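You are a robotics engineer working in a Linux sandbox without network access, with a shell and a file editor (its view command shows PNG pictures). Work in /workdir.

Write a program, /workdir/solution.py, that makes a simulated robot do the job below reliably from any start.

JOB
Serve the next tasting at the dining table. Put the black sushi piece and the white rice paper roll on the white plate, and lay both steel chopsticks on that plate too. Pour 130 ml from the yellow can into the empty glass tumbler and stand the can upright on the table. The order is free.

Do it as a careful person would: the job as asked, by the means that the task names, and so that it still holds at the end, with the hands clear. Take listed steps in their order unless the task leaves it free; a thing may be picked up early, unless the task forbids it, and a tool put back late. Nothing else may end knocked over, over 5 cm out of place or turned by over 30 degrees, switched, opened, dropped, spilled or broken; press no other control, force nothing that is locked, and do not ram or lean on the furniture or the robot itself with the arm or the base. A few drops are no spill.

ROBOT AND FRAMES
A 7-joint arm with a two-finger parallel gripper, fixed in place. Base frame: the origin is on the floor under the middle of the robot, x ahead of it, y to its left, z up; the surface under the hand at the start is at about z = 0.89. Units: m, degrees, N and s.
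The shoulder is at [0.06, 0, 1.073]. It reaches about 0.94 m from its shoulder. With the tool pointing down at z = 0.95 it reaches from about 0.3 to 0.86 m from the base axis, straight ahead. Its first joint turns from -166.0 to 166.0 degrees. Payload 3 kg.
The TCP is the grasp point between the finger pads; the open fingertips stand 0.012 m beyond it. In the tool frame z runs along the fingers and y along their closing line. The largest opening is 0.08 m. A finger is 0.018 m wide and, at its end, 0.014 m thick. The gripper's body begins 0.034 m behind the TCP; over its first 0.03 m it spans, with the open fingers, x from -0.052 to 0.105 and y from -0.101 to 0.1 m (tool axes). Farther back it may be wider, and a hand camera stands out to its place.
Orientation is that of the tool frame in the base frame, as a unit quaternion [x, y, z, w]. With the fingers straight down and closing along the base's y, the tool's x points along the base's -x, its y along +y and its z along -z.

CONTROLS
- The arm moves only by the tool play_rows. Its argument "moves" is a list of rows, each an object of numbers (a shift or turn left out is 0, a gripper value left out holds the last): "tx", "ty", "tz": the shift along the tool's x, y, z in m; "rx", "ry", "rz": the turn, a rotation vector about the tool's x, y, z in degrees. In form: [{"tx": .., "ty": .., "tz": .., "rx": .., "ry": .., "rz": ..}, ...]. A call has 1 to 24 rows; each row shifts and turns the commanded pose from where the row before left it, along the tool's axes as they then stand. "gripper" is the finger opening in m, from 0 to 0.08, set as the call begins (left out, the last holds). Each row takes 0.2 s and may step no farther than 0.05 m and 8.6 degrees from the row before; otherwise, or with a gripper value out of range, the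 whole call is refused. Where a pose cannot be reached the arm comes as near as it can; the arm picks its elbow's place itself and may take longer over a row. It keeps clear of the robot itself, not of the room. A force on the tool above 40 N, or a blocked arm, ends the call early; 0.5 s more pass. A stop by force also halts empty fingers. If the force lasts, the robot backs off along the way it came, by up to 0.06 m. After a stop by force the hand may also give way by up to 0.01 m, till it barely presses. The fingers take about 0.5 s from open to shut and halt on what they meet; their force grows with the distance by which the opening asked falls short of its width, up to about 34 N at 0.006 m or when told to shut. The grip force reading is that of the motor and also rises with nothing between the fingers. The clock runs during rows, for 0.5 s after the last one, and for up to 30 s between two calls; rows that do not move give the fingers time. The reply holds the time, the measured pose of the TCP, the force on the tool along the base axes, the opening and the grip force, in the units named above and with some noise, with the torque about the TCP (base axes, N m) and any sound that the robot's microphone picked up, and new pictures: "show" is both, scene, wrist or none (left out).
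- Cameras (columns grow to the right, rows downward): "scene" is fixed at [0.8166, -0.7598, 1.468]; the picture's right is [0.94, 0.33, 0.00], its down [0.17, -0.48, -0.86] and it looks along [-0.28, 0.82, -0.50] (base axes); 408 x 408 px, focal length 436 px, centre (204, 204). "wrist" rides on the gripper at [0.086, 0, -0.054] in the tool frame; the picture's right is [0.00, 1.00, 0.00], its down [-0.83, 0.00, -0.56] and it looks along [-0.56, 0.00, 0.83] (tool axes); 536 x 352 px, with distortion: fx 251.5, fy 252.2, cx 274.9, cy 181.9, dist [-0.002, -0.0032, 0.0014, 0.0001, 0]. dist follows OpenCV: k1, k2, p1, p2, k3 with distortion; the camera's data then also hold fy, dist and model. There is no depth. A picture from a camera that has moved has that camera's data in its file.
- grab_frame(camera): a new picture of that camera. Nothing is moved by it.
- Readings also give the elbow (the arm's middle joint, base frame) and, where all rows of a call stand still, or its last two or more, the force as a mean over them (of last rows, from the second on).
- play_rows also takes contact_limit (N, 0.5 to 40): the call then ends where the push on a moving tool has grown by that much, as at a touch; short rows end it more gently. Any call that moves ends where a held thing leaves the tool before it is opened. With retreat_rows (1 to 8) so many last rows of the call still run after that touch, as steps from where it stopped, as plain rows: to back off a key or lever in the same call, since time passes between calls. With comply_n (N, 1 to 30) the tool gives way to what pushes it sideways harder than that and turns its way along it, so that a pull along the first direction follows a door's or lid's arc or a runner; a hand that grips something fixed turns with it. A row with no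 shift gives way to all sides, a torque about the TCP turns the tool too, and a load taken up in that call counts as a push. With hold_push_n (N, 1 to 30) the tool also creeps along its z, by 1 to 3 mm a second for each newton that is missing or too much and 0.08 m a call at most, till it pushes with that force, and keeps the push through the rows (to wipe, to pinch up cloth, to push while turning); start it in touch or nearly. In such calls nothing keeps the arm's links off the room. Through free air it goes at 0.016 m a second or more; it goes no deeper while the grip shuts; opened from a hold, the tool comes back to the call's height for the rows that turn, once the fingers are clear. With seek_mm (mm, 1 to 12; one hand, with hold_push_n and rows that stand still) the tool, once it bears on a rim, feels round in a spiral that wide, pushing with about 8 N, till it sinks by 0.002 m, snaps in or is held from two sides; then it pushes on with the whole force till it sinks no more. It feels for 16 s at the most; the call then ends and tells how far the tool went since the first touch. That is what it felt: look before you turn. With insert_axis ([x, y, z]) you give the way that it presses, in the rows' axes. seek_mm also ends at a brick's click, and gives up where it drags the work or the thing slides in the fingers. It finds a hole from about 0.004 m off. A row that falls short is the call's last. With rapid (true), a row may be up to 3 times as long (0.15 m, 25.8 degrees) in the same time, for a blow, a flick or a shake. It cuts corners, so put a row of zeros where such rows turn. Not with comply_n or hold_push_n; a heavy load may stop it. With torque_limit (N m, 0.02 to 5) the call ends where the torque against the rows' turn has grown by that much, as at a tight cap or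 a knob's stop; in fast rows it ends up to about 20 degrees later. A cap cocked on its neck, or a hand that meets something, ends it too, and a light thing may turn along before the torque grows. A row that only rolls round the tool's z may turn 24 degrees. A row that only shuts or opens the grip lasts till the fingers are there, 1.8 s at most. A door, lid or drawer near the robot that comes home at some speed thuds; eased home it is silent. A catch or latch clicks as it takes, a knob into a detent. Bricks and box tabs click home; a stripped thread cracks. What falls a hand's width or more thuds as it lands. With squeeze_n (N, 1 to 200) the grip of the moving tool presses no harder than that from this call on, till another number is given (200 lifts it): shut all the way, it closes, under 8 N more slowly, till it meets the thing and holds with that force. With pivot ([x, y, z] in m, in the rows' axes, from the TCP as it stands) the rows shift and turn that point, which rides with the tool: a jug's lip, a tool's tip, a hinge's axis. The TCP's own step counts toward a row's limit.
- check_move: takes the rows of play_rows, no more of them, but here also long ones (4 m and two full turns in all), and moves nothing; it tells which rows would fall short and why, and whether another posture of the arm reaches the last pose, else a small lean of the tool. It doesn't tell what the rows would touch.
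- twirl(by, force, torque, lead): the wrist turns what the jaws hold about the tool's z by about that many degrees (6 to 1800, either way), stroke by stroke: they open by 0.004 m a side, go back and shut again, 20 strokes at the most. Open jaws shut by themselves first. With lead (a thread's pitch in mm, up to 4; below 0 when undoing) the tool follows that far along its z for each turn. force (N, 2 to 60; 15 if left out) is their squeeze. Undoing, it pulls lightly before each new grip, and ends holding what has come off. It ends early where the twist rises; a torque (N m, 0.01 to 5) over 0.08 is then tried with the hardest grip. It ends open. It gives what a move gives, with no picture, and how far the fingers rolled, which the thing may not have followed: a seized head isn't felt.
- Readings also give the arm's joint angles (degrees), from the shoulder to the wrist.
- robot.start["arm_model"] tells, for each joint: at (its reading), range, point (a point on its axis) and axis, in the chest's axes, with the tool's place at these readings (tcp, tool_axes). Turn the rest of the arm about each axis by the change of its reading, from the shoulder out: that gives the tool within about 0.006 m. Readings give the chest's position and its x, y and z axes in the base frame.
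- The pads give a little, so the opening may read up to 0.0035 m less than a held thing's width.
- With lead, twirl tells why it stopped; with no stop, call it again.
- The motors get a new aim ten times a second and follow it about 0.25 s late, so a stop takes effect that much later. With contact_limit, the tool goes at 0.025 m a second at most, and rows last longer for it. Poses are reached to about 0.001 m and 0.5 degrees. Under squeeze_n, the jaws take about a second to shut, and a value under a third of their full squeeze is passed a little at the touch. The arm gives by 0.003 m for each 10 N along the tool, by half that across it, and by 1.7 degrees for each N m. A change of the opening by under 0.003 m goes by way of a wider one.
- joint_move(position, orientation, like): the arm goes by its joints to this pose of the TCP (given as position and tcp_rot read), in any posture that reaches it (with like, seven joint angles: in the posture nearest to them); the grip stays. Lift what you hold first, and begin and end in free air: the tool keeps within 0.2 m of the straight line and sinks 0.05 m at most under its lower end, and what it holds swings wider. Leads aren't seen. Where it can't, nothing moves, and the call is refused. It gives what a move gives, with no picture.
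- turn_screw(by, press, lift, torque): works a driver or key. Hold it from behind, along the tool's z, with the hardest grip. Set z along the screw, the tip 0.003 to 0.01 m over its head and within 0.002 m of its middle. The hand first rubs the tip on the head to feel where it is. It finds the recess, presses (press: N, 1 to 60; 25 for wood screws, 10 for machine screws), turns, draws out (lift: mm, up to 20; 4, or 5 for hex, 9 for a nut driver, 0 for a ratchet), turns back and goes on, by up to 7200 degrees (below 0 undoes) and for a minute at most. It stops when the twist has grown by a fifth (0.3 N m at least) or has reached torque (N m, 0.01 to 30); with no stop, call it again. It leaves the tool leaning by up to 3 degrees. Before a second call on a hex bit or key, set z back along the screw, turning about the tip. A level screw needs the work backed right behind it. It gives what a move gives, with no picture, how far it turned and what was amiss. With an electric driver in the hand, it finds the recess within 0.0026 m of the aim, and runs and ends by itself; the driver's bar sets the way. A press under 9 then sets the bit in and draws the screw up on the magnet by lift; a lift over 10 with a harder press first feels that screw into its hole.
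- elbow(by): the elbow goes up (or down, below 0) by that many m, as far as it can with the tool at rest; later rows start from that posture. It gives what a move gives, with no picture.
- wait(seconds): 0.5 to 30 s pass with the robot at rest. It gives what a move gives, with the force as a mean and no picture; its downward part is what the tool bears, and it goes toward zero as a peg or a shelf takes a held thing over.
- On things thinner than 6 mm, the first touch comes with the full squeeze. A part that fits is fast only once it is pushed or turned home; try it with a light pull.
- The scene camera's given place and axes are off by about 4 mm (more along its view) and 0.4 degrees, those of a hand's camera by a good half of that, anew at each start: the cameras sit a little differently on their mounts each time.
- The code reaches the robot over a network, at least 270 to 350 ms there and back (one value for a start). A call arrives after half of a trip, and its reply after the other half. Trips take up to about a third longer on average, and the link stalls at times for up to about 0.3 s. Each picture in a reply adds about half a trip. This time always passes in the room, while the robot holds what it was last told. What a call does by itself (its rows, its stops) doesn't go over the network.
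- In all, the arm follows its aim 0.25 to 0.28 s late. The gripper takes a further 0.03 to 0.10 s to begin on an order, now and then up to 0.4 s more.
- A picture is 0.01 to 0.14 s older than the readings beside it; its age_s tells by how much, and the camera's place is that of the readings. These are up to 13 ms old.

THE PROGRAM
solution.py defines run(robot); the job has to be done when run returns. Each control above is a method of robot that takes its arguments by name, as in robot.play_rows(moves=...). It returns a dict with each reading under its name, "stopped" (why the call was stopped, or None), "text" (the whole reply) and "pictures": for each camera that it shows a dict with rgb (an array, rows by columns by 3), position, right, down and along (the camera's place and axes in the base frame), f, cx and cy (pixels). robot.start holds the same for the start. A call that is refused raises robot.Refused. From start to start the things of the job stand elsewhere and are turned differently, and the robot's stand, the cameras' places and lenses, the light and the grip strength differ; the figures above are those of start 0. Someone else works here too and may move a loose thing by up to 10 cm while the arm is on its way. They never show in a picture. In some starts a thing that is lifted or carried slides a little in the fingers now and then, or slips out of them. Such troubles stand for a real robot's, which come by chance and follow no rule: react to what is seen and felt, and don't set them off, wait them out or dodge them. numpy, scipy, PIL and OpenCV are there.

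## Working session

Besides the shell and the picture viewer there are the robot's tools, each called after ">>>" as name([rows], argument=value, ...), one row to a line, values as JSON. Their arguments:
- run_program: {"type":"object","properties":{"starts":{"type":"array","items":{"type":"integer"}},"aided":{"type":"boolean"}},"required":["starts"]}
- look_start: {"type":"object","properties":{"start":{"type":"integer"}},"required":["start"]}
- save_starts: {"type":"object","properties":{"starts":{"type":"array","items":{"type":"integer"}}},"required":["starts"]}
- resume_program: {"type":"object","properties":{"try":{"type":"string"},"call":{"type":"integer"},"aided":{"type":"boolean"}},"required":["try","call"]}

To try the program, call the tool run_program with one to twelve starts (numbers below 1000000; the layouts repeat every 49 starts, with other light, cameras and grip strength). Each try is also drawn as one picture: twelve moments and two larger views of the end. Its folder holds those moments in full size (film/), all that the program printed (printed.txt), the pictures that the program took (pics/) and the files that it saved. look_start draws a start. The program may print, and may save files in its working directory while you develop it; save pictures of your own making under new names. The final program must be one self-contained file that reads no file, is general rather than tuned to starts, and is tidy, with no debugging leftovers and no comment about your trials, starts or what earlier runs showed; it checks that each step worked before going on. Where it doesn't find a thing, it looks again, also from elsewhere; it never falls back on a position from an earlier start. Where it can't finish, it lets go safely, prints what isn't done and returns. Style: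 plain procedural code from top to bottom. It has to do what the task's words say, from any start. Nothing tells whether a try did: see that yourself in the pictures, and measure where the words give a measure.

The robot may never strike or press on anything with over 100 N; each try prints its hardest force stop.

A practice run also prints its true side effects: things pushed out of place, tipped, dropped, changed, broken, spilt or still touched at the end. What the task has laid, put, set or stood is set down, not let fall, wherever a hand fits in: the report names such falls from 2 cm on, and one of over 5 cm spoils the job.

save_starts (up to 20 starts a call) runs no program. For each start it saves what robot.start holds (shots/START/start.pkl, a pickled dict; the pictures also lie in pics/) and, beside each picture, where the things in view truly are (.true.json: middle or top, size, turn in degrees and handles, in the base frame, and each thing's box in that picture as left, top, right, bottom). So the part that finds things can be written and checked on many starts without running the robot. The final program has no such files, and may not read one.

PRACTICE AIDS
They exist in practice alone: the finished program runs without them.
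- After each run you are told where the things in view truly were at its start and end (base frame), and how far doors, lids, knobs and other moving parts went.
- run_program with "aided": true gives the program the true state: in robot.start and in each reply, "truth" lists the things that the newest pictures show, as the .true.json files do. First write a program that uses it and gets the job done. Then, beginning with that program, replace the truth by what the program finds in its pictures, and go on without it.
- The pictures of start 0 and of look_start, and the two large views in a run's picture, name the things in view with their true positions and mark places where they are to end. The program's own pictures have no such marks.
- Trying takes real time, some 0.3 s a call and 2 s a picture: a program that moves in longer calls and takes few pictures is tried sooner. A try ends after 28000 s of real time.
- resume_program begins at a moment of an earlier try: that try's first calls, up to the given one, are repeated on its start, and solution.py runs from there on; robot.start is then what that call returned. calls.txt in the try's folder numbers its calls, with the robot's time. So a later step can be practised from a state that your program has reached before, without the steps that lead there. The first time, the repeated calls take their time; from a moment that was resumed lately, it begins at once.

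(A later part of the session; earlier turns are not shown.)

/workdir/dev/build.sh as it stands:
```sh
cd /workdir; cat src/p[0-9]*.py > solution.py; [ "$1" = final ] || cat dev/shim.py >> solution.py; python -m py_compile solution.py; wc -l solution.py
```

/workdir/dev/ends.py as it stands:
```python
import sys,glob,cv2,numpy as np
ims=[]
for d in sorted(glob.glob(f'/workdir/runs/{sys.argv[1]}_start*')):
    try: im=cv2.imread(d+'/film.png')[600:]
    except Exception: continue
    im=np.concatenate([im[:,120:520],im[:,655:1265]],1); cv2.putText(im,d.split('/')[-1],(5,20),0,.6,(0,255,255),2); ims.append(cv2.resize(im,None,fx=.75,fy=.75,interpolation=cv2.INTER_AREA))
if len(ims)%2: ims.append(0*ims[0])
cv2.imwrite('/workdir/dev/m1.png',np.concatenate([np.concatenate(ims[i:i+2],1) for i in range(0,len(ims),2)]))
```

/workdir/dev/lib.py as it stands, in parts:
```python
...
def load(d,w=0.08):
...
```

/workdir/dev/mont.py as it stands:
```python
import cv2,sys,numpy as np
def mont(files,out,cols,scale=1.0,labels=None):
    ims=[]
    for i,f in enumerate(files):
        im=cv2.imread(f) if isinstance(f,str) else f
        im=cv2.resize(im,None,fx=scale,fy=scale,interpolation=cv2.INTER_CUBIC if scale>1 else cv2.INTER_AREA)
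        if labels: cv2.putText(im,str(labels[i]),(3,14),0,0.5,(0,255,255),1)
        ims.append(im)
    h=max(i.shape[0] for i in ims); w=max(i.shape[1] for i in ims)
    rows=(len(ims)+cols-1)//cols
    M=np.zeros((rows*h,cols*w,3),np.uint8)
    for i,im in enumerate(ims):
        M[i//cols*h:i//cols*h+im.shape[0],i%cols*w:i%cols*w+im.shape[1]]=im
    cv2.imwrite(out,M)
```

View /workdir/dev/m1.png

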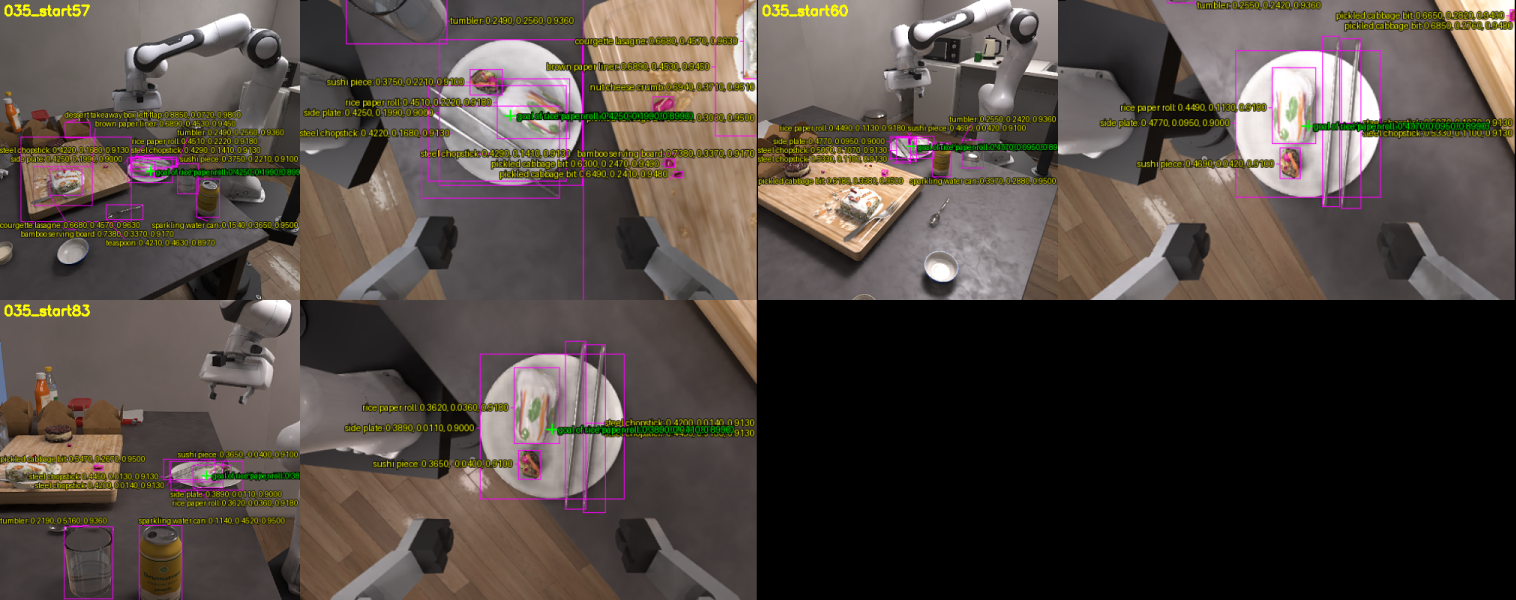

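```bash
cd /workdir; bash dev/build.sh final; cp solution.py dev/final_v1.py; grep -n -i "truth\|open(\|pickle\|start [0-9]\|trial\|debug" solution.py; python - <<'E'
import ast,builtins
s=open('/workdir/solution.py').read(); t=ast.parse(s)
top={n.name for n in t.body if isinstance(n,(ast.FunctionDef,ast.ClassDef))}|{x.id for n in t.body if isinstance(n,ast.Assign) for tg in n.targets for x in ast.walk(tg) if isinstance(x,ast.Name)}
loads={n.id for n in ast.walk(t) if isinstance(n,ast.Name) and isinstance(n.ctx,ast.Load)}
print('unused',top-loads)
imp={'itertools','cv2','np','grey_erosion','maximum_filter1d','least_squares','Rotation'}
for f in t.body:
    if isinstance(f,ast.FunctionDef):
        st={n.id for n in ast.walk(f) if isinstance(n,ast.Name) and isinstance(n.ctx,ast.Store)}|{a.arg for a in ast.walk(f) if isinstance(a,ast.arg)}|{n.name for n in ast.walk(f) if isinstance(n,(ast.FunctionDef,ast.ExceptHandler)) and n is not f}
        ld={n.id for n in ast.walk(f) if isinstance(n,ast.Name) and isinstance(n.ctx,ast.Load)}
        u=ld-st-top-imp-set(dir(builtins))
        if u: print('undefined',f.name,u)
        if st&top: print('shadow',f.name,st&top)
        x=st-ld-{'_',None,'light','red','blue'}
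        if x: print('unused local',f.name,x)
E
```

```text
1460 solution.py
unused {'run'}
```

>>> run_program(starts=[35,36,37,38,39])

```text
start 35: the program ran to its end; ended at 1223 s after 322 calls; force stops 0; side effects: none; picture: runs/036_start35/film.png
truly, at the start (base frame, m): steel chopstick middle [0.37, -0.176, 0.893], turned -169.0 degrees; side plate middle [0.333, 0.282, 0.9], turned 92.0 degrees; steel chopstick middle [0.397, -0.436, 0.893], turned 178.0 degrees; sushi piece middle [0.645, -0.084, 0.958]; rice paper roll middle [0.805, -0.068, 0.966]; sparkling water can middle [0.781, 0.341, 0.95], turned -88.0 degrees; tumbler middle [0.607, 0.479, 0.936], turned -34.0 degrees; ring pull middle [0.781, 0.332, 1.012], turned to 16.0 degrees (shut 0.0, open 80.0); pickled cabbage bit middle [0.626, 0.102, 0.95], turned -90.0 degrees
truly, at the end (base frame, m): steel chopstick middle [0.353, 0.304, 0.913], turned -44.0 degrees; side plate middle [0.333, 0.282, 0.9], turned 92.0 degrees; steel chopstick middle [0.375, 0.321, 0.913], turned -44.0 degrees; sushi piece middle [0.354, 0.232, 0.91]; rice paper roll middle [0.3, 0.286, 0.918]; sparkling water can middle [0.509, 0.387, 0.95], turned -27.0 degrees; tumbler middle [0.607, 0.479, 0.936], turned -34.0 degrees
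truly, parts that move: ring pull turns from 0 (shut) to 80 (open) degrees: 16 at the start, 15.1 to 16 on the way, 15.1 at the end; dessert takeaway box left flap turns from 0 (shut) to 100 (open) degrees: 88 at the start, 88 to 88 on the way, 88 at the end; dessert takeaway box front flap turns from 0 (shut) to 100 (open) degrees: 100 at the start, 100 to 100 on the way, 100 at the end; dessert takeaway box back flap turns from 0 (shut) to 100 (open) degrees: 86 at the start, 86 to 86 on the way, 86 at the end; lasagne takeaway box left flap turns from 0 (shut) to 100 (open) degrees: 90 at the start, 90 to 90 on the way, 90 at the end; lasagne takeaway box front flap turns from 0 (shut) to 100 (open) degrees: 84 at the start, 84 to 84 on the way, 84 at the end; dessert takeaway box right flap turns from 0 (shut) to 100 (open) degrees: 104 at the start, 104 to 104 on the way, 104 at the end
Poured 131 ml by weight.

start 36: the program ran to its end; ended at 1025 s after 307 calls; force stops 0; side effects: none; picture: runs/036_start36/film.png
truly, at the start (base frame, m): steel chopstick middle [0.33, -0.323, 0.893], turned 163.0 degrees; side plate middle [0.35, -0.17, 0.9], turned -90.0 degrees; steel chopstick middle [0.425, -0.626, 0.893], turned 98.0 degrees; sushi piece middle [0.595, -0.334, 0.958]; rice paper roll middle [0.755, -0.318, 0.966]; sparkling water can middle [0.585, 0.17, 0.95], turned 49.0 degrees; tumbler middle [0.421, 0.285, 0.936], turned 24.0 degrees; pickled cabbage bit middle [0.57, -0.221, 0.949], turned -90.0 degrees; pickled cabbage bit middle [0.576, -0.148, 0.95], turned -90.0 degrees; dessert takeaway box left flap middle [0.626, -0.525, 0.98], turned to 88.0 degrees (shut 0.0, open 100.0); pickled cabbage bit middle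 [0.698, -0.334, 0.951], turned -90.0 degrees
truly, at the end (base frame, m): steel chopstick middle [0.406, -0.185, 0.913], turned -104.0 degrees; side plate middle [0.35, -0.17, 0.9], turned -90.0 degrees; steel chopstick middle [0.379, -0.179, 0.913], turned 74.0 degrees; sushi piece middle [0.318, -0.211, 0.91]; rice paper roll middle [0.335, -0.138, 0.918]; sparkling water can middle [0.539, 0.271, 0.95], turned -15.0 degrees; tumbler middle [0.421, 0.285, 0.936], turned 24.0 degrees; pickled cabbage bit middle [0.576, -0.148, 0.95], turned -90.0 degrees; pickled cabbage bit middle [0.57, -0.221, 0.949], turned -90.0 degrees; pickled cabbage bit middle [0.579, -0.239, 0.948], turned -90.0 degrees; teaspoon middle [0.575, 0.08, 0.897], turned 6.0 degrees; bamboo serving board middle [0.71, -0.234, 0.917], turned -86.0 degrees; courgette lasagne middle [0.746, -0.099, 0.963]; brown paper liner middle [0.757, -0.117, 0.945]; steel fork middle [0.773, -0.028, 0.955], turned -11.0 degrees
truly, parts that move: dessert takeaway box left flap turns from 0 (shut) to 100 (open) degrees: 88 at the start, 88 to 88 on the way, 88 at the end; ring pull turns from 0 (shut) to 80 (open) degrees: 16 at the start, 15.9 to 16 on the way, 15.9 at the end; dessert takeaway box front flap turns from 0 (shut) to 100 (open) degrees: 100 at the start, 100 to 100 on the way, 100 at the end; dessert takeaway box back flap turns from 0 (shut) to 100 (open) degrees: 86 at the start, 86 to 86 on the way, 86 at the end; dessert takeaway box right flap turns from 0 (shut) to 100 (open) degrees: 104 at the start, 104 to 104 on the way, 104 at the end; lasagne takeaway box front flap turns from 0 (shut) to 100 (open) degrees: 84 at the start, 84 to 84 on the way, 84 at the end; lasagne takeaway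 box left flap turns from 0 (shut) to 100 (open) degrees: 90 at the start, 90 to 90 on the way, 90 at the end
Poured 128 ml by weight.

start 37: the program ran to its end; ended at 1127 s after 346 calls; force stops 0; side effects: none; picture: runs/036_start37/film.png
truly, at the start (base frame, m): steel chopstick middle [0.485, -0.37, 0.893], turned 0.0 degrees; side plate middle [0.397, -0.221, 0.9], turned 92.0 degrees; steel chopstick middle [0.391, -0.612, 0.893], turned 124.0 degrees; sushi piece middle [0.695, -0.334, 0.958]; rice paper roll middle [0.855, -0.318, 0.966]; sparkling water can middle [0.799, 0.093, 0.95], turned 11.0 degrees; tumbler middle [0.375, 0.081, 0.936], turned 42.0 degrees
truly, at the end (base frame, m): steel chopstick middle [0.423, -0.239, 0.913], turned 55.0 degrees; side plate middle [0.394, -0.221, 0.9], turned 90.0 degrees; steel chopstick middle [0.442, -0.257, 0.913], turned -124.0 degrees; sushi piece middle [0.35, -0.251, 0.91]; rice paper roll middle [0.388, -0.187, 0.918]; sparkling water can middle [0.46, -0.029, 0.95], turned -70.0 degrees; tumbler middle [0.375, 0.081, 0.936], turned 43.0 degrees; pickled cabbage bit middle [0.67, -0.221, 0.949], turned -90.0 degrees
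truly, parts that move: ring pull turns from 0 (shut) to 80 (open) degrees: 16 at the start, 15.9 to 16 on the way, 15.9 at the end; dessert takeaway box left flap turns from 0 (shut) to 100 (open) degrees: 88 at the start, 88 to 88 on the way, 88 at the end; dessert takeaway box front flap turns from 0 (shut) to 100 (open) degrees: 100 at the start, 100 to 100 on the way, 100 at the end; dessert takeaway box right flap turns from 0 (shut) to 100 (open) degrees: 104 at the start, 104 to 104 on the way, 104 at the end; dessert takeaway box back flap turns from 0 (shut) to 100 (open) degrees: 86 at the start, 86 to 86 on the way, 86 at the end; lasagne takeaway box front flap turns from 0 (shut) to 100 (open) degrees: 84 at the start, 84 to 84 on the way, 84 at the end; lasagne takeaway box left flap turns from 0 (shut) to 100 (open) degrees: 90 at the start, 90 to 90 on the way, 90 at the end
Poured 129 ml by weight.

start 38: the program ran to its end; ended at 902 s after 302 calls; force stops 0; side effects: none; picture: runs/036_start38/film.png
truly, at the start (base frame, m): steel chopstick middle [0.537, 0.035, 0.893], turned -106.0 degrees; side plate middle [0.339, 0.117, 0.9], turned 136.0 degrees; steel chopstick middle [0.789, -0.059, 0.893], turned -55.0 degrees; sushi piece middle [0.692, 0.22, 0.958]; rice paper roll middle [0.794, 0.345, 0.966]; sparkling water can middle [0.356, 0.622, 0.95], turned -20.0 degrees; tumbler middle [0.134, 0.338, 0.936], turned -46.0 degrees; pickled cabbage bit middle [0.595, 0.282, 0.949], turned -45.0 degrees; pickled cabbage bit middle [0.547, 0.338, 0.95], turned -45.0 degrees
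truly, at the end (base frame, m): steel chopstick middle [0.362, 0.171, 0.913], turned 158.0 degrees; side plate middle [0.339, 0.117, 0.9], turned 136.0 degrees; steel chopstick middle [0.355, 0.146, 0.913], turned -22.0 degrees; sushi piece middle [0.38, 0.079, 0.911]; rice paper roll middle [0.307, 0.106, 0.918]; sparkling water can middle [0.066, 0.453, 0.95], turned 135.0 degrees; tumbler middle [0.134, 0.338, 0.936], turned -46.0 degrees; pickled cabbage bit middle [0.547, 0.338, 0.95], turned -45.0 degrees
truly, parts that move: ring pull turns from 0 (shut) to 80 (open) degrees: 16 at the start, 15.9 to 16 on the way, 15.9 at the end; dessert takeaway box left flap turns from 0 (shut) to 100 (open) degrees: 88 at the start, 88 to 88 on the way, 88 at the end; dessert takeaway box front flap turns from 0 (shut) to 100 (open) degrees: 100 at the start, 100 to 100 on the way, 100 at the end; dessert takeaway box back flap turns from 0 (shut) to 100 (open) degrees: 86 at the start, 86 to 86 on the way, 86 at the end; lasagne takeaway box left flap turns from 0 (shut) to 100 (open) degrees: 90 at the start, 90 to 90 on the way, 90 at the end; dessert takeaway box right flap turns from 0 (shut) to 100 (open) degrees: 104 at the start, 104 to 104 on the way, 104 at the end; lasagne takeaway box front flap turns from 0 (shut) to 100 (open) degrees: 84 at the start, 84 to 84 on the way, 84 at the end
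Poured 134 ml by weight.

start 39: the program ran to its end; ended at 989 s after 336 calls; force stops 0; side effects: none; picture: runs/036_start39/film.png
truly, at the start (base frame, m): steel chopstick middle [0.651, 0.006, 0.893], turned -130.0 degrees; side plate middle [0.366, 0.277, 0.9], turned -129.0 degrees; steel chopstick middle [0.812, -0.055, 0.893], turned -66.0 degrees; sushi piece middle [0.763, 0.22, 0.958]; rice paper roll middle [0.865, 0.345, 0.966]; sparkling water can middle [0.603, 0.631, 0.95], turned -126.0 degrees; tumbler middle [0.309, 0.532, 0.936], turned 98.0 degrees; teaspoon middle [0.456, 0.499, 0.897], turned 51.0 degrees; ring pull middle [0.598, 0.624, 1.012], turned to 16.0 degrees (shut 0.0, open 80.0); pickled cabbage bit middle [0.618, 0.338, 0.95], turned -45.0 degrees
truly, at the end (base frame, m): steel chopstick middle [0.388, 0.297, 0.913], turned -23.0 degrees; side plate middle [0.368, 0.271, 0.9], turned -134.0 degrees; steel chopstick middle [0.391, 0.324, 0.913], turned -22.0 degrees; sushi piece middle [0.409, 0.239, 0.91]; rice paper roll middle [0.337, 0.256, 0.918]; sparkling water can middle [0.184, 0.504, 0.95], turned 171.0 degrees; tumbler middle [0.309, 0.532, 0.936], turned 98.0 degrees; ring pull middle [0.175, 0.505, 1.012], turned to 15.9 degrees (shut 0.0, open 80.0); pickled cabbage bit middle [0.618, 0.338, 0.95], turned -45.0 degrees; teaspoon middle [0.456, 0.499, 0.897], turned 51.0 degrees; pickled cabbage bit middle [0.665, 0.282, 0.949], turned -45.0 degrees; courgette lasagne middle [0.703, 0.493, 0.963]; nut cheese crumb middle [0.73, 0.407, 0.951], turned -45.0 degrees; steel fork middle [0.673, 0.563, 0.955], turned 34.0 degrees; brown paper liner middle [0.724, 0.489, 0.945]
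truly, parts that move: ring pull turns from 0 (shut) to 80 (open) degrees: 16 at the start, 15.9 to 16 on the way, 15.9 at the end; dessert takeaway box front flap turns from 0 (shut) to 100 (open) degrees: 100 at the start, 100 to 100 on the way, 100 at the end; dessert takeaway box left flap turns from 0 (shut) to 100 (open) degrees: 88 at the start, 88 to 88 on the way, 88 at the end; dessert takeaway box right flap turns from 0 (shut) to 100 (open) degrees: 104 at the start, 104 to 104 on the way, 104 at the end; dessert takeaway box back flap turns from 0 (shut) to 100 (open) degrees: 86 at the start, 86 to 86 on the way, 86 at the end; lasagne takeaway box front flap turns from 0 (shut) to 100 (open) degrees: 84 at the start, 84 to 84 on the way, 84 at the end; lasagne takeaway box left flap turns from 0 (shut) to 100 (open) degrees: 90 at the start, 90 to 90 on the way, 90 at the end
Trouble: the fingers did not get hold of the chopstick.
Poured 131 ml by weight.
```

```bash
cd /workdir; python dev/ends.py 036; ls runs/036_start35 runs/036_start35/film; ls runs/036_start39/pics | head -30
```

```text
runs/036_start35:
calls.txt
film
film.png
pics
printed.txt
solution.py

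runs/036_start35/film:
00_0s.png
01_35s.png
02_67s.png
03_122s.png
04_181s.png
05_234s.png
06_336s.png
07_427s.png
08_607s.png
09_908s.png
10_1055s.png
11_1223s.png
000_scene.json
000_scene.png
000_wrist.json
000_wrist.png
005_wrist.json
005_wrist.png
007_wrist.json
007_wrist.png
009_wrist.json
009_wrist.png
012_wrist.json
012_wrist.png
014_wrist.json
014_wrist.png
016_wrist.json
016_wrist.png
019_wrist.json
019_wrist.png
021_wrist.json
021_wrist.png
024_wrist.json
024_wrist.png
026_wrist.json
026_wrist.png
029_wrist.json
029_wrist.png
034_wrist.json
034_wrist.png
037_wrist.json
037_wrist.png
```

View /workdir/dev/m1.png

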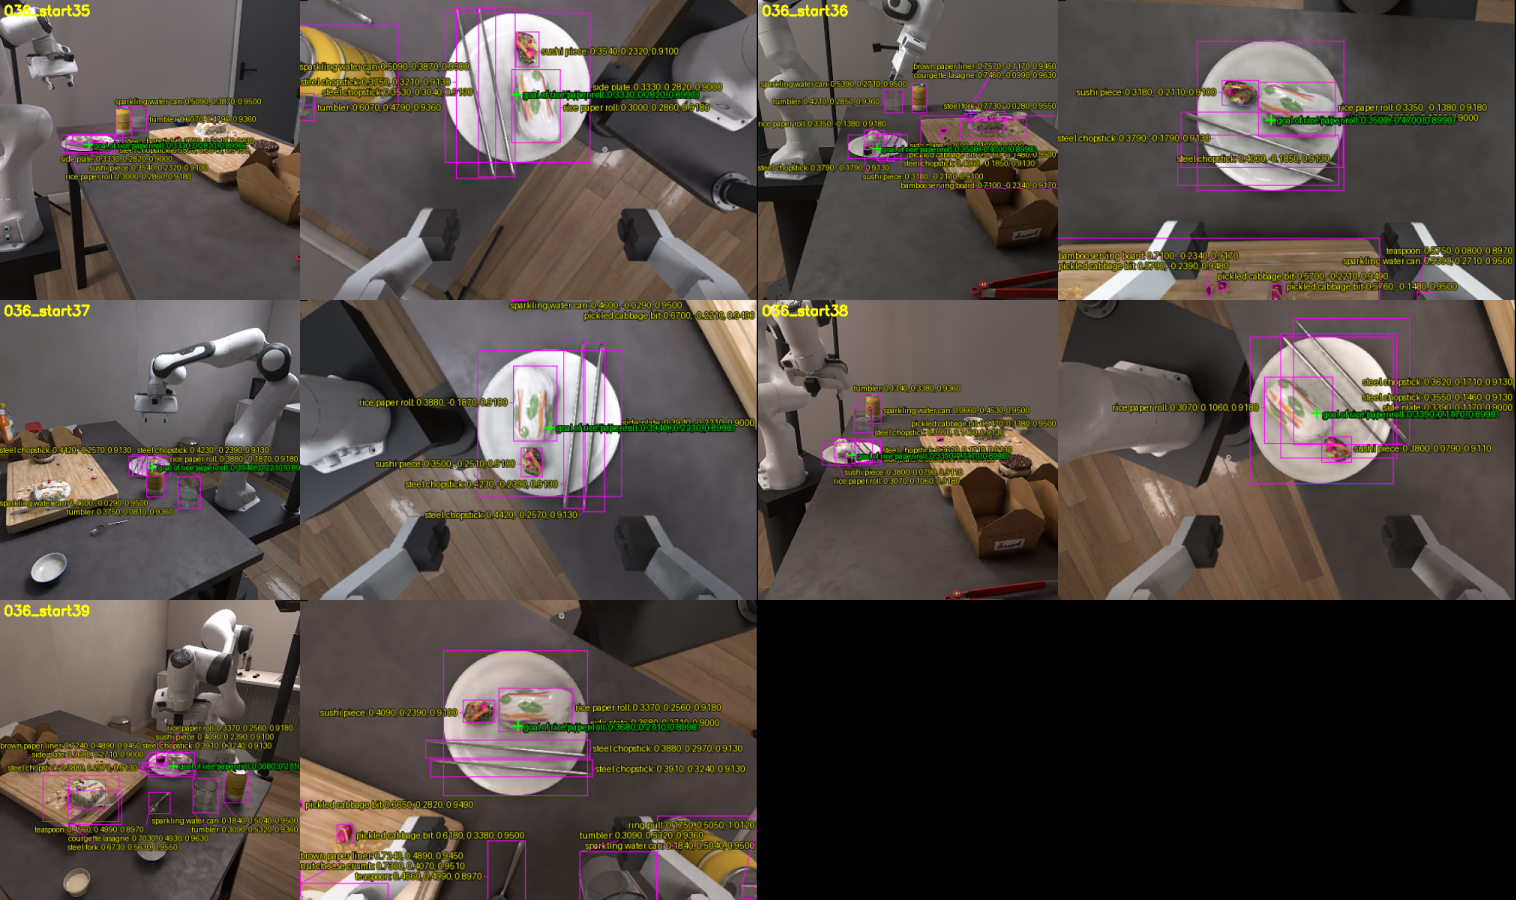

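>>> run_program(starts=[40,41,42,43,44])

```text
start 40: the program ran to its end; ended at 1011 s after 341 calls; force stops 0; side effects: none; picture: runs/037_start40/film.png
truly, at the start (base frame, m): steel chopstick middle [0.326, -0.466, 0.893], turned -88.0 degrees; side plate middle [0.432, -0.188, 0.9], turned -178.0 degrees; sushi piece middle [0.695, -0.334, 0.958]; rice paper roll middle [0.855, -0.318, 0.966]; sparkling water can middle [0.927, 0.073, 0.95], turned -2.0 degrees; tumbler middle [0.41, 0.242, 0.936], turned 59.0 degrees
truly, at the end (base frame, m): steel chopstick middle [0.459, -0.203, 0.913], turned -118.0 degrees; side plate middle [0.43, -0.188, 0.9], turned -180.0 degrees; steel chopstick middle [0.481, -0.216, 0.913], turned -118.0 degrees; sushi piece middle [0.388, -0.222, 0.91]; rice paper roll middle [0.42, -0.155, 0.918]; sparkling water can middle [0.54, 0.275, 0.95], turned 24.0 degrees; tumbler middle [0.41, 0.242, 0.936], turned 59.0 degrees; pickled cabbage bit middle [0.67, -0.221, 0.949], turned -90.0 degrees; pickled cabbage bit middle [0.679, -0.239, 0.948], turned -90.0 degrees; pickled cabbage bit middle [0.676, -0.148, 0.95], turned -90.0 degrees
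truly, parts that move: ring pull turns from 0 (shut) to 80 (open) degrees: 16 at the start, 15.9 to 16 on the way, 15.9 at the end; dessert takeaway box left flap turns from 0 (shut) to 100 (open) degrees: 88 at the start, 88 to 88 on the way, 88 at the end; dessert takeaway box front flap turns from 0 (shut) to 100 (open) degrees: 100 at the start, 100 to 100 on the way, 100 at the end; dessert takeaway box right flap turns from 0 (shut) to 100 (open) degrees: 104 at the start, 104 to 104 on the way, 104 at the end; dessert takeaway box back flap turns from 0 (shut) to 100 (open) degrees: 86 at the start, 86 to 86 on the way, 86 at the end; lasagne takeaway box front flap turns from 0 (shut) to 100 (open) degrees: 84 at the start, 84 to 84 on the way, 84 at the end; lasagne takeaway box left flap turns from 0 (shut) to 100 (open) degrees: 90 at the start, 90 to 90 on the way, 90 at the end
Poured 129 ml by weight.

start 41: the program ran to its end; ended at 1347 s after 449 calls; force stops 0; side effects: none; picture: runs/037_start41/film.png
truly, at the start (base frame, m): steel chopstick middle [0.762, -0.092, 0.893], turned 132.0 degrees; side plate middle [0.48, 0.004, 0.9], turned -46.0 degrees; steel chopstick middle [0.637, -0.246, 0.893], turned -75.0 degrees; sushi piece middle [0.727, 0.114, 0.958]; rice paper roll middle [0.829, 0.239, 0.966]; sparkling water can middle [0.531, 0.482, 0.95], turned 136.0 degrees; tumbler middle [0.212, 0.366, 0.936], turned 91.0 degrees; ring pull middle [0.524, 0.488, 1.012], turned to 16.0 degrees (shut 0.0, open 80.0)
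truly, at the end (base frame, m): steel chopstick middle [0.833, -0.08, 0.893], turned 131.0 degrees; side plate middle [0.48, 0.004, 0.9], turned -46.0 degrees; steel chopstick middle [0.537, 0.003, 0.913], turned -89.0 degrees; sushi piece middle [0.46, -0.047, 0.91]; rice paper roll middle [0.457, 0.03, 0.918]; sparkling water can middle [0.33, 0.446, 0.95], turned 2.0 degrees; tumbler middle [0.212, 0.366, 0.936], turned 91.0 degrees; dessert takeaway box left flap middle [0.885, 0.001, 0.98], turned to 88.0 degrees (shut 0.0, open 100.0)
truly, parts that move: ring pull turns from 0 (shut) to 80 (open) degrees: 16 at the start, 15.9 to 16 on the way, 15.9 at the end; dessert takeaway box left flap turns from 0 (shut) to 100 (open) degrees: 88 at the start, 88 to 88 on the way, 88 at the end; dessert takeaway box front flap turns from 0 (shut) to 100 (open) degrees: 100 at the start, 100 to 100 on the way, 100 at the end; lasagne takeaway box left flap turns from 0 (shut) to 100 (open) degrees: 90 at the start, 90 to 90 on the way, 90 at the end; dessert takeaway box back flap turns from 0 (shut) to 100 (open) degrees: 86 at the start, 86 to 86 on the way, 86 at the end; dessert takeaway box right flap turns from 0 (shut) to 100 (open) degrees: 104 at the start, 104 to 104 on the way, 104 at the end; lasagne takeaway box front flap turns from 0 (shut) to 100 (open) degrees: 84 at the start, 84 to 84 on the way, 84 at the end; lasagne takeaway box back flap turns from 0 (shut) to 100 (open) degrees: 62 at the start, 62 to 62 on the way, 62 at the end
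Trouble: the fingers did not get hold of the chopstick.
Trouble: the hand met something on its way to the chopstick.
Trouble: the hand met something on its way to the chopstick.
Trouble: the hand met something on its way to the chopstick.
Trouble: the hand met something on its way to the chopstick.
Trouble: the hand met something on its way to the chopstick.
Trouble: the hand met something on its way to the chopstick.
Trouble: the hand met something on its way to the chopstick.
Trouble: the hand met something on its way to the chopstick.
Trouble: the hand met something on its way to the chopstick.
Not done: putting chopstick 2 on the plate (the hand met something on its way to the chopstick).
Poured 131 ml by weight.

start 42: the program ran to its end; ended at 1085 s after 314 calls; force stops 0; side effects: none; picture: runs/037_start42/film.png
truly, at the start (base frame, m): steel chopstick middle [0.484, 0.026, 0.893], turned 61.0 degrees; side plate middle [0.356, 0.17, 0.9], turned 130.0 degrees; steel chopstick middle [0.587, -0.055, 0.893], turned -103.0 degrees; sushi piece middle [0.657, 0.185, 0.958]; rice paper roll middle [0.759, 0.31, 0.966]; sparkling water can middle [0.537, 0.688, 0.95], turned -154.0 degrees; tumbler middle [0.035, 0.433, 0.936], turned -143.0 degrees; pickled cabbage bit middle [0.512, 0.303, 0.95], turned -45.0 degrees; teaspoon middle [0.35, 0.463, 0.897], turned 51.0 degrees; pickled cabbage bit middle [0.559, 0.247, 0.949], turned -45.0 degrees; courgette lasagne middle [0.597, 0.457, 0.963]; steel fork middle [0.566, 0.527, 0.955], turned 34.0 degrees; nut cheese crumb middle [0.624, 0.371, 0.951], turned -45.0 degrees; brown paper liner middle [0.618, 0.453, 0.945]; ring pull middle [0.528, 0.684, 1.012], turned to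 16.0 degrees (shut 0.0, open 80.0)
truly, at the end (base frame, m): steel chopstick middle [0.326, 0.176, 0.913], turned -106.0 degrees; side plate middle [0.356, 0.17, 0.9], turned 130.0 degrees; steel chopstick middle [0.301, 0.184, 0.913], turned 75.0 degrees; sushi piece middle [0.391, 0.212, 0.91]; rice paper roll middle [0.37, 0.138, 0.918]; sparkling water can middle [0.137, 0.524, 0.95], turned 54.0 degrees; tumbler middle [0.035, 0.433, 0.936], turned -143.0 degrees; pickled cabbage bit middle [0.512, 0.303, 0.95], turned -45.0 degrees; pickled cabbage bit middle [0.559, 0.247, 0.949], turned -45.0 degrees; pickled cabbage bit middle [0.579, 0.241, 0.948], turned -45.0 degrees; teaspoon middle [0.35, 0.463, 0.897], turned 51.0 degrees; nut cheese crumb middle [0.624, 0.371, 0.951], turned -45.0 degrees; nut cheese crumb middle [0.627, 0.41, 0.949], turned -48.0 degrees; courgette lasagne middle [0.597, 0.457, 0.963]; bamboo serving board middle [0.667, 0.337, 0.917], turned -40.0 degrees; brown paper liner middle [0.618, 0.453, 0.945]
truly, parts that move: ring pull turns from 0 (shut) to 80 (open) degrees: 16 at the start, 15.9 to 16 on the way, 15.9 at the end; dessert takeaway box left flap turns from 0 (shut) to 100 (open) degrees: 88 at the start, 88 to 88 on the way, 88 at the end; dessert takeaway box front flap turns from 0 (shut) to 100 (open) degrees: 100 at the start, 100 to 100 on the way, 100 at the end; dessert takeaway box back flap turns from 0 (shut) to 100 (open) degrees: 86 at the start, 86 to 86 on the way, 86 at the end; dessert takeaway box right flap turns from 0 (shut) to 100 (open) degrees: 104 at the start, 104 to 104 on the way, 104 at the end; lasagne takeaway box left flap turns from 0 (shut) to 100 (open) degrees: 90 at the start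, 90 to 90 on the way, 90 at the end
Poured 133 ml by weight.

start 43: the program ran to its end; ended at 991 s after 337 calls; force stops 0; side effects: none; picture: runs/037_start43/film.png
truly, at the start (base frame, m): steel chopstick middle [0.512, 0.014, 0.893], turned 13.0 degrees; side plate middle [0.375, 0.224, 0.9], turned 28.0 degrees; steel chopstick middle [0.734, -0.116, 0.893], turned -167.0 degrees; sushi piece middle [0.727, 0.255, 0.958]; rice paper roll middle [0.829, 0.38, 0.966]; sparkling water can middle [0.346, 0.628, 0.95], turned 101.0 degrees; tumbler middle [0.253, 0.532, 0.936], turned -18.0 degrees; pickled cabbage bit middle [0.582, 0.373, 0.95], turned -45.0 degrees; pickled cabbage bit middle [0.63, 0.318, 0.949], turned -45.0 degrees
truly, at the end (base frame, m): steel chopstick middle [0.391, 0.25, 0.913], turned -58.0 degrees; side plate middle [0.373, 0.219, 0.9], turned 24.0 degrees; steel chopstick middle [0.423, 0.254, 0.913], turned 123.0 degrees; sushi piece middle [0.384, 0.168, 0.91]; rice paper roll middle [0.34, 0.227, 0.918]; sparkling water can middle [0.335, 0.443, 0.95], turned -23.0 degrees; tumbler middle [0.253, 0.532, 0.936], turned -18.0 degrees; ring pull middle [0.343, 0.439, 1.012], turned to 15.9 degrees (shut 0.0, open 80.0); pickled cabbage bit middle [0.582, 0.373, 0.95], turned -45.0 degrees; pickled cabbage bit middle [0.63, 0.318, 0.949], turned -45.0 degrees; teaspoon middle [0.421, 0.534, 0.897], turned 51.0 degrees; pickled cabbage bit middle [0.649, 0.311, 0.948], turned -45.0 degrees; nut cheese crumb middle [0.694, 0.442, 0.951], turned -45.0 degrees; courgette lasagne middle [0.668, 0.528, 0.963]; brown paper liner middle [0.689, 0.524, 0.945]; bamboo serving board middle [0.738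, 0.408, 0.917], turned -40.0 degrees
truly, parts that move: ring pull turns from 0 (shut) to 80 (open) degrees: 16 at the start, 15.9 to 16 on the way, 15.9 at the end; dessert takeaway box left flap turns from 0 (shut) to 100 (open) degrees: 88 at the start, 88 to 88 on the way, 88 at the end; dessert takeaway box front flap turns from 0 (shut) to 100 (open) degrees: 100 at the start, 100 to 100 on the way, 100 at the end; dessert takeaway box right flap turns from 0 (shut) to 100 (open) degrees: 104 at the start, 104 to 104 on the way, 104 at the end; dessert takeaway box back flap turns from 0 (shut) to 100 (open) degrees: 86 at the start, 86 to 86 on the way, 86 at the end; lasagne takeaway box front flap turns from 0 (shut) to 100 (open) degrees: 84 at the start, 84 to 84 on the way, 84 at the end; lasagne takeaway box left flap turns from 0 (shut) to 100 (open) degrees: 90 at the start, 90 to 90 on the way, 90 at the end
Trouble: the fingers did not get hold of the chopstick.
Poured 128 ml by weight.

start 44: the program ran to its end; ended at 1015 s after 308 calls; force stops 0; side effects: none; picture: runs/037_start44/film.png
truly, at the start (base frame, m): steel chopstick middle [0.729, -0.082, 0.893], turned 175.0 degrees; side plate middle [0.4, 0.118, 0.9], turned -3.0 degrees; steel chopstick middle [0.798, -0.188, 0.893], turned 40.0 degrees; sushi piece middle [0.727, 0.185, 0.958]; rice paper roll middle [0.829, 0.31, 0.966]; sparkling water can middle [0.55, 0.578, 0.95], turned -148.0 degrees; tumbler middle [0.232, 0.539, 0.936], turned -62.0 degrees; pickled cabbage bit middle [0.582, 0.303, 0.95], turned -45.0 degrees; pickled cabbage bit middle [0.63, 0.247, 0.949], turned -45.0 degrees
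truly, at the end (base frame, m): steel chopstick middle [0.421, 0.14, 0.913], turned 139.0 degrees; side plate middle [0.4, 0.118, 0.9], turned -4.0 degrees; steel chopstick middle [0.435, 0.163, 0.913], turned 139.0 degrees; sushi piece middle [0.424, 0.068, 0.91]; rice paper roll middle [0.365, 0.117, 0.918]; sparkling water can middle [0.131, 0.455, 0.95], turned -137.0 degrees; tumbler middle [0.232, 0.539, 0.936], turned -61.0 degrees; pickled cabbage bit middle [0.582, 0.303, 0.95], turned -45.0 degrees
truly, parts that move: ring pull turns from 0 (shut) to 80 (open) degrees: 16 at the start, 15.9 to 16 on the way, 15.9 at the end; dessert takeaway box left flap turns from 0 (shut) to 100 (open) degrees: 88 at the start, 88 to 88 on the way, 88 at the end; dessert takeaway box front flap turns from 0 (shut) to 100 (open) degrees: 100 at the start, 100 to 100 on the way, 100 at the end; dessert takeaway box right flap turns from 0 (shut) to 100 (open) degrees: 104 at the start, 104 to 104 on the way, 104 at the end; dessert takeaway box back flap turns from 0 (shut) to 100 (open) degrees: 86 at the start, 86 to 86 on the way, 86 at the end; lasagne takeaway box front flap turns from 0 (shut) to 100 (open) degrees: 84 at the start, 84 to 84 on the way, 84 at the end; lasagne takeaway box left flap turns from 0 (shut) to 100 (open) degrees: 90 at the start, 90 to 90 on the way, 90 at the end
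Poured 133 ml by weight.
```

```bash
cd /workdir; python dev/ends.py 037; sed -n 85,175p runs/037_start41/calls.txt | tr '\n' ';'
```

```text
85 179.0 s play_rows;86 182.0 s play_rows;87 183.1 s play_rows;88 184.3 s play_rows;89 186.3 s joint_move;90 186.6 s grab_frame;91 189.3 s joint_move;92 189.7 s grab_frame;93 192.2 s joint_move;94 192.6 s grab_frame;95 196.5 s joint_move;96 196.8 s grab_frame;97 208.3 s joint_move;98 208.7 s grab_frame;99 210.0 s joint_move;100 210.3 s grab_frame;101 218.8 s joint_move;102 219.2 s check_move;103 222.2 s play_rows;104 222.6 s grab_frame;105 225.5 s play_rows;106 227.0 s play_rows;107 228.2 s play_rows;108 230.7 s play_rows;109 231.7 s play_rows;110 233.0 s play_rows;111 235.6 s joint_move;112 235.9 s grab_frame;113 238.9 s joint_move;114 239.3 s grab_frame;115 242.0 s joint_move;116 242.4 s grab_frame;117 247.7 s joint_move;118 248.1 s grab_frame;119 256.7 s joint_move;120 257.0 s check_move;121 260.1 s play_rows;122 260.5 s grab_frame;123 263.4 s play_rows;124 264.8 s play_rows;125 265.9 s play_rows;126 268.4 s play_rows;127 269.4 s play_rows;128 270.7 s play_rows;129 273.2 s joint_move;130 273.6 s grab_frame;131 276.6 s joint_move;132 277.0 s grab_frame;133 279.8 s joint_move;134 280.1 s grab_frame;135 285.6 s joint_move;136 285.9 s grab_frame;137 294.2 s joint_move;138 294.6 s check_move;139 297.7 s play_rows;140 298.0 s grab_frame;141 300.7 s play_rows;142 302.0 s play_rows;143 303.2 s play_rows;144 305.7 s play_rows;145 306.7 s play_rows;146 308.0 s play_rows;147 310.6 s joint_move;148 311.0 s grab_frame;149 313.9 s joint_move;150 314.3 s grab_frame;151 317.0 s joint_move;152 317.4 s grab_frame;153 322.8 s joint_move;154 323.1 s grab_frame;155 331.3 s joint_move;156 331.7 s check_move;157 334.7 s play_rows;158 335.1 s grab_frame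;159 338.0 s play_rows;160 339.3 s play_rows;161 340.6 s play_rows;162 343.0 s play_rows;163 344.1 s play_rows;164 345.4 s play_rows;165 348.1 s joint_move;166 348.5 s grab_frame;167 351.5 s joint_move;168 351.9 s grab_frame;169 354.4 s joint_move;170 354.7 s grab_frame;171 358.1 s joint_move;172 358.4 s grab_frame;173 365.6 s joint_move;174 365.9 s check_move;175 368.0 s play_rows;
```

View /workdir/dev/m1.png

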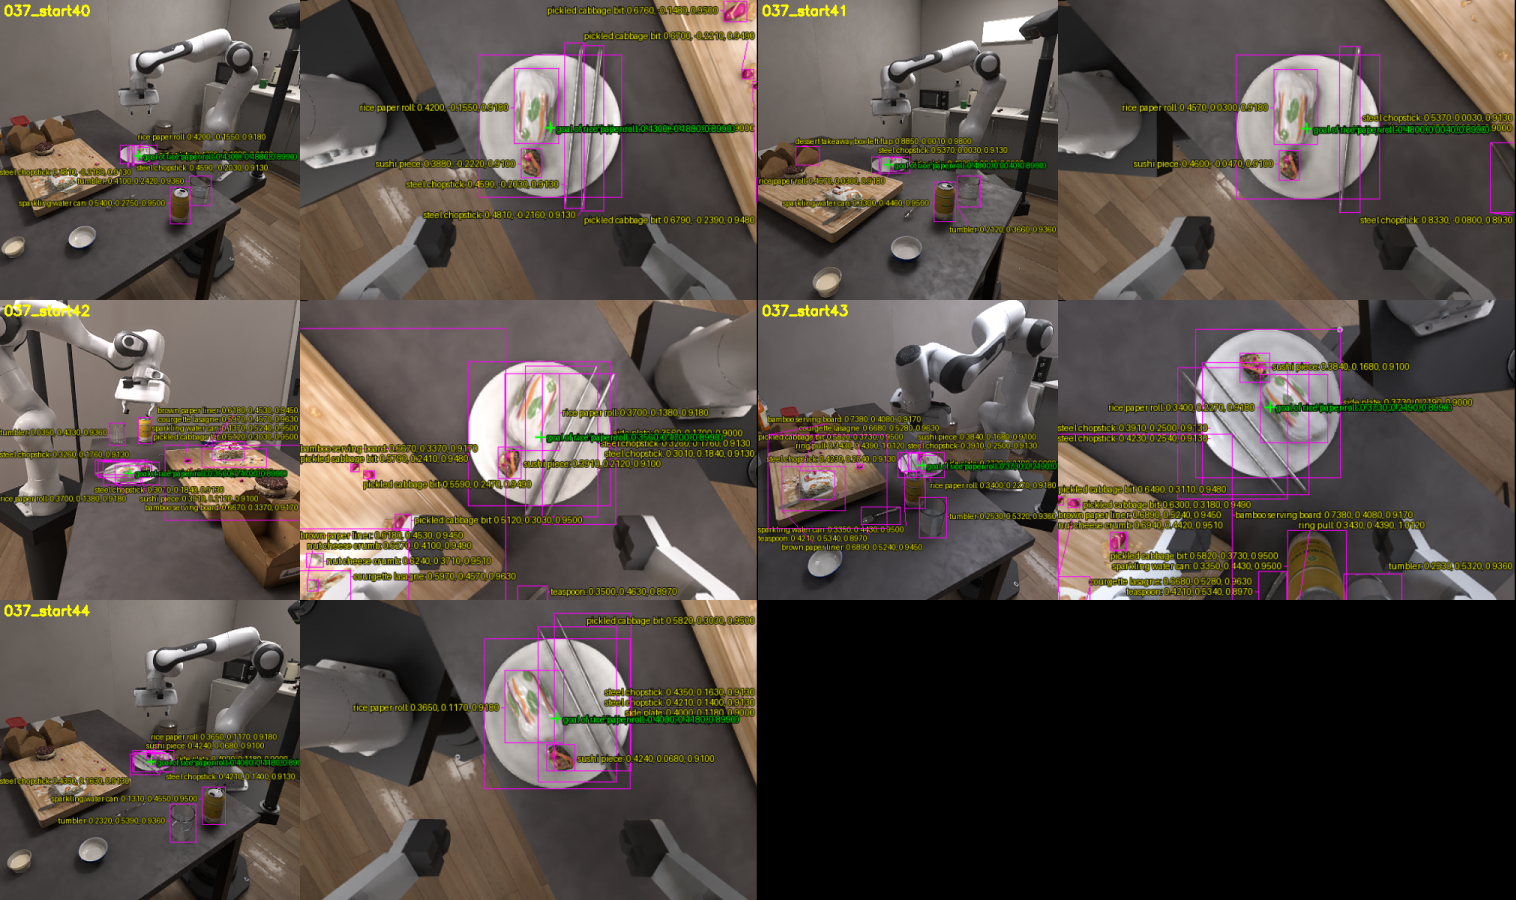

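View /workdir/runs/037_start41/film.png

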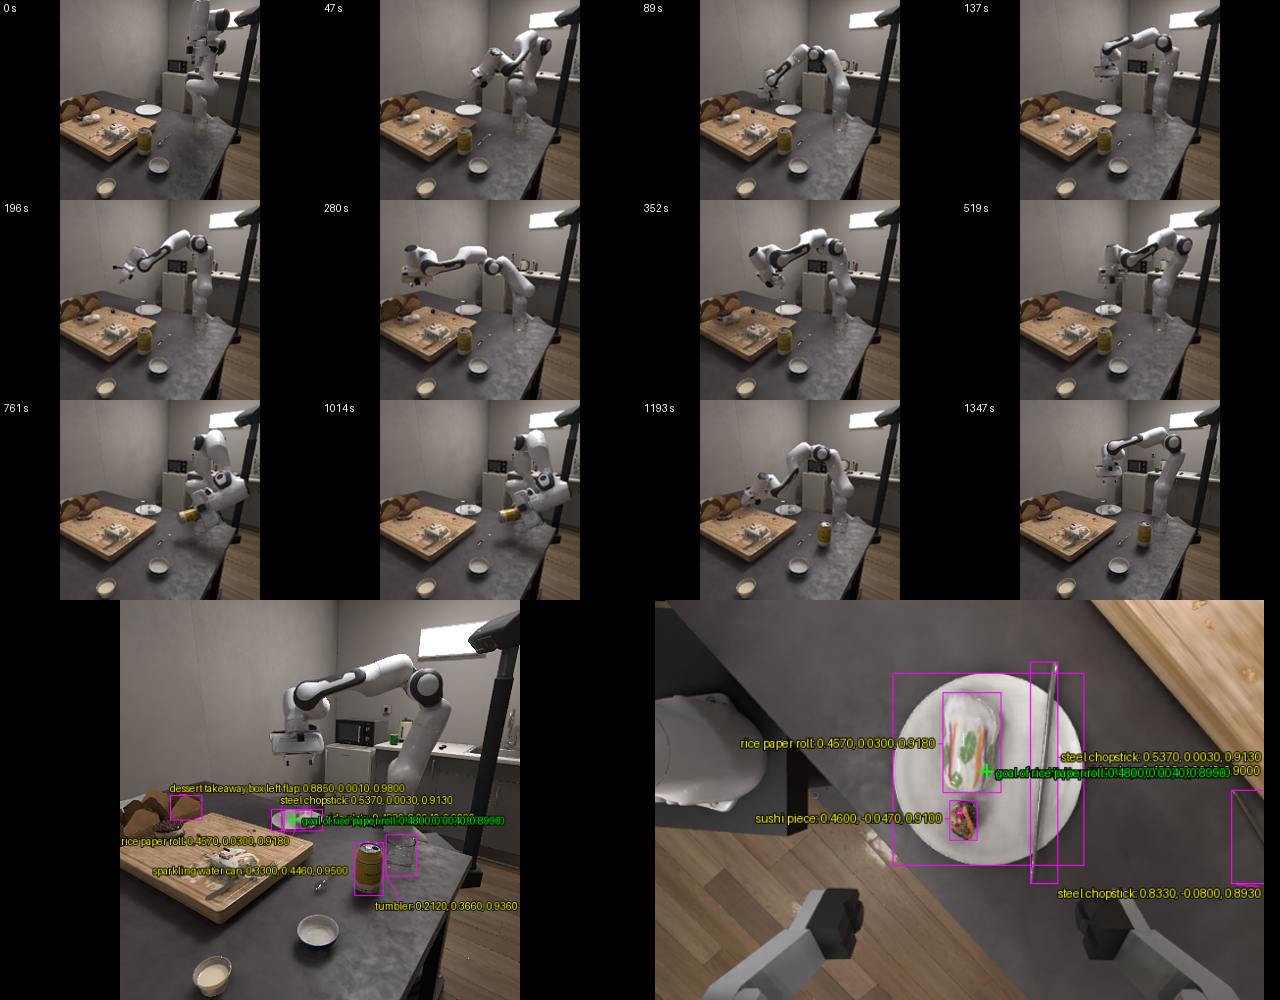

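```bash
cd /workdir; python - <<'E'
import sys,cv2,json
sys.path.insert(0,'dev')
from mont import mont
ns=[94,96,98,100,104,140]
mont([cv2.imread(f'runs/037_start41/pics/{n:03d}_wrist.png') for n in ns],'dev/m1.png',3,1.0,[str(n) for n in ns])
print(json.load(open('runs/037_start41/pics/104_wrist.json')))
E
```

```text
[ WARN:0@0.012] global loadsave.cpp:275 findDecoder imread_('runs/037_start41/pics/094_wrist.png'): can't open/read file: check file path/integrity
[ WARN:0@0.016] global loadsave.cpp:275 findDecoder imread_('runs/037_start41/pics/098_wrist.png'): can't open/read file: check file path/integrity
[ WARN:0@0.016] global loadsave.cpp:275 findDecoder imread_('runs/037_start41/pics/100_wrist.png'): can't open/read file: check file path/integrity
[ WARN:0@0.016] global loadsave.cpp:275 findDecoder imread_('runs/037_start41/pics/104_wrist.png'): can't open/read file: check file path/integrity
[ WARN:0@0.016] global loadsave.cpp:275 findDecoder imread_('runs/037_start41/pics/140_wrist.png'): can't open/read file: check file path/integrity
Traceback (most recent call last):
  File "<stdin>", line 5, in <module>
  File "/workdir/dev/mont.py", line 6, in mont
    im=cv2.resize(im,None,fx=scale,fy=scale,interpolation=cv2.INTER_CUBIC if scale>1 else cv2.INTER_AREA)
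cv2.error: OpenCV(4.12.0) /io/opencv/modules/imgproc/src/resize.cpp:4208: error: (-215:Assertion failed) !ssize.empty() in function 'resize'
```

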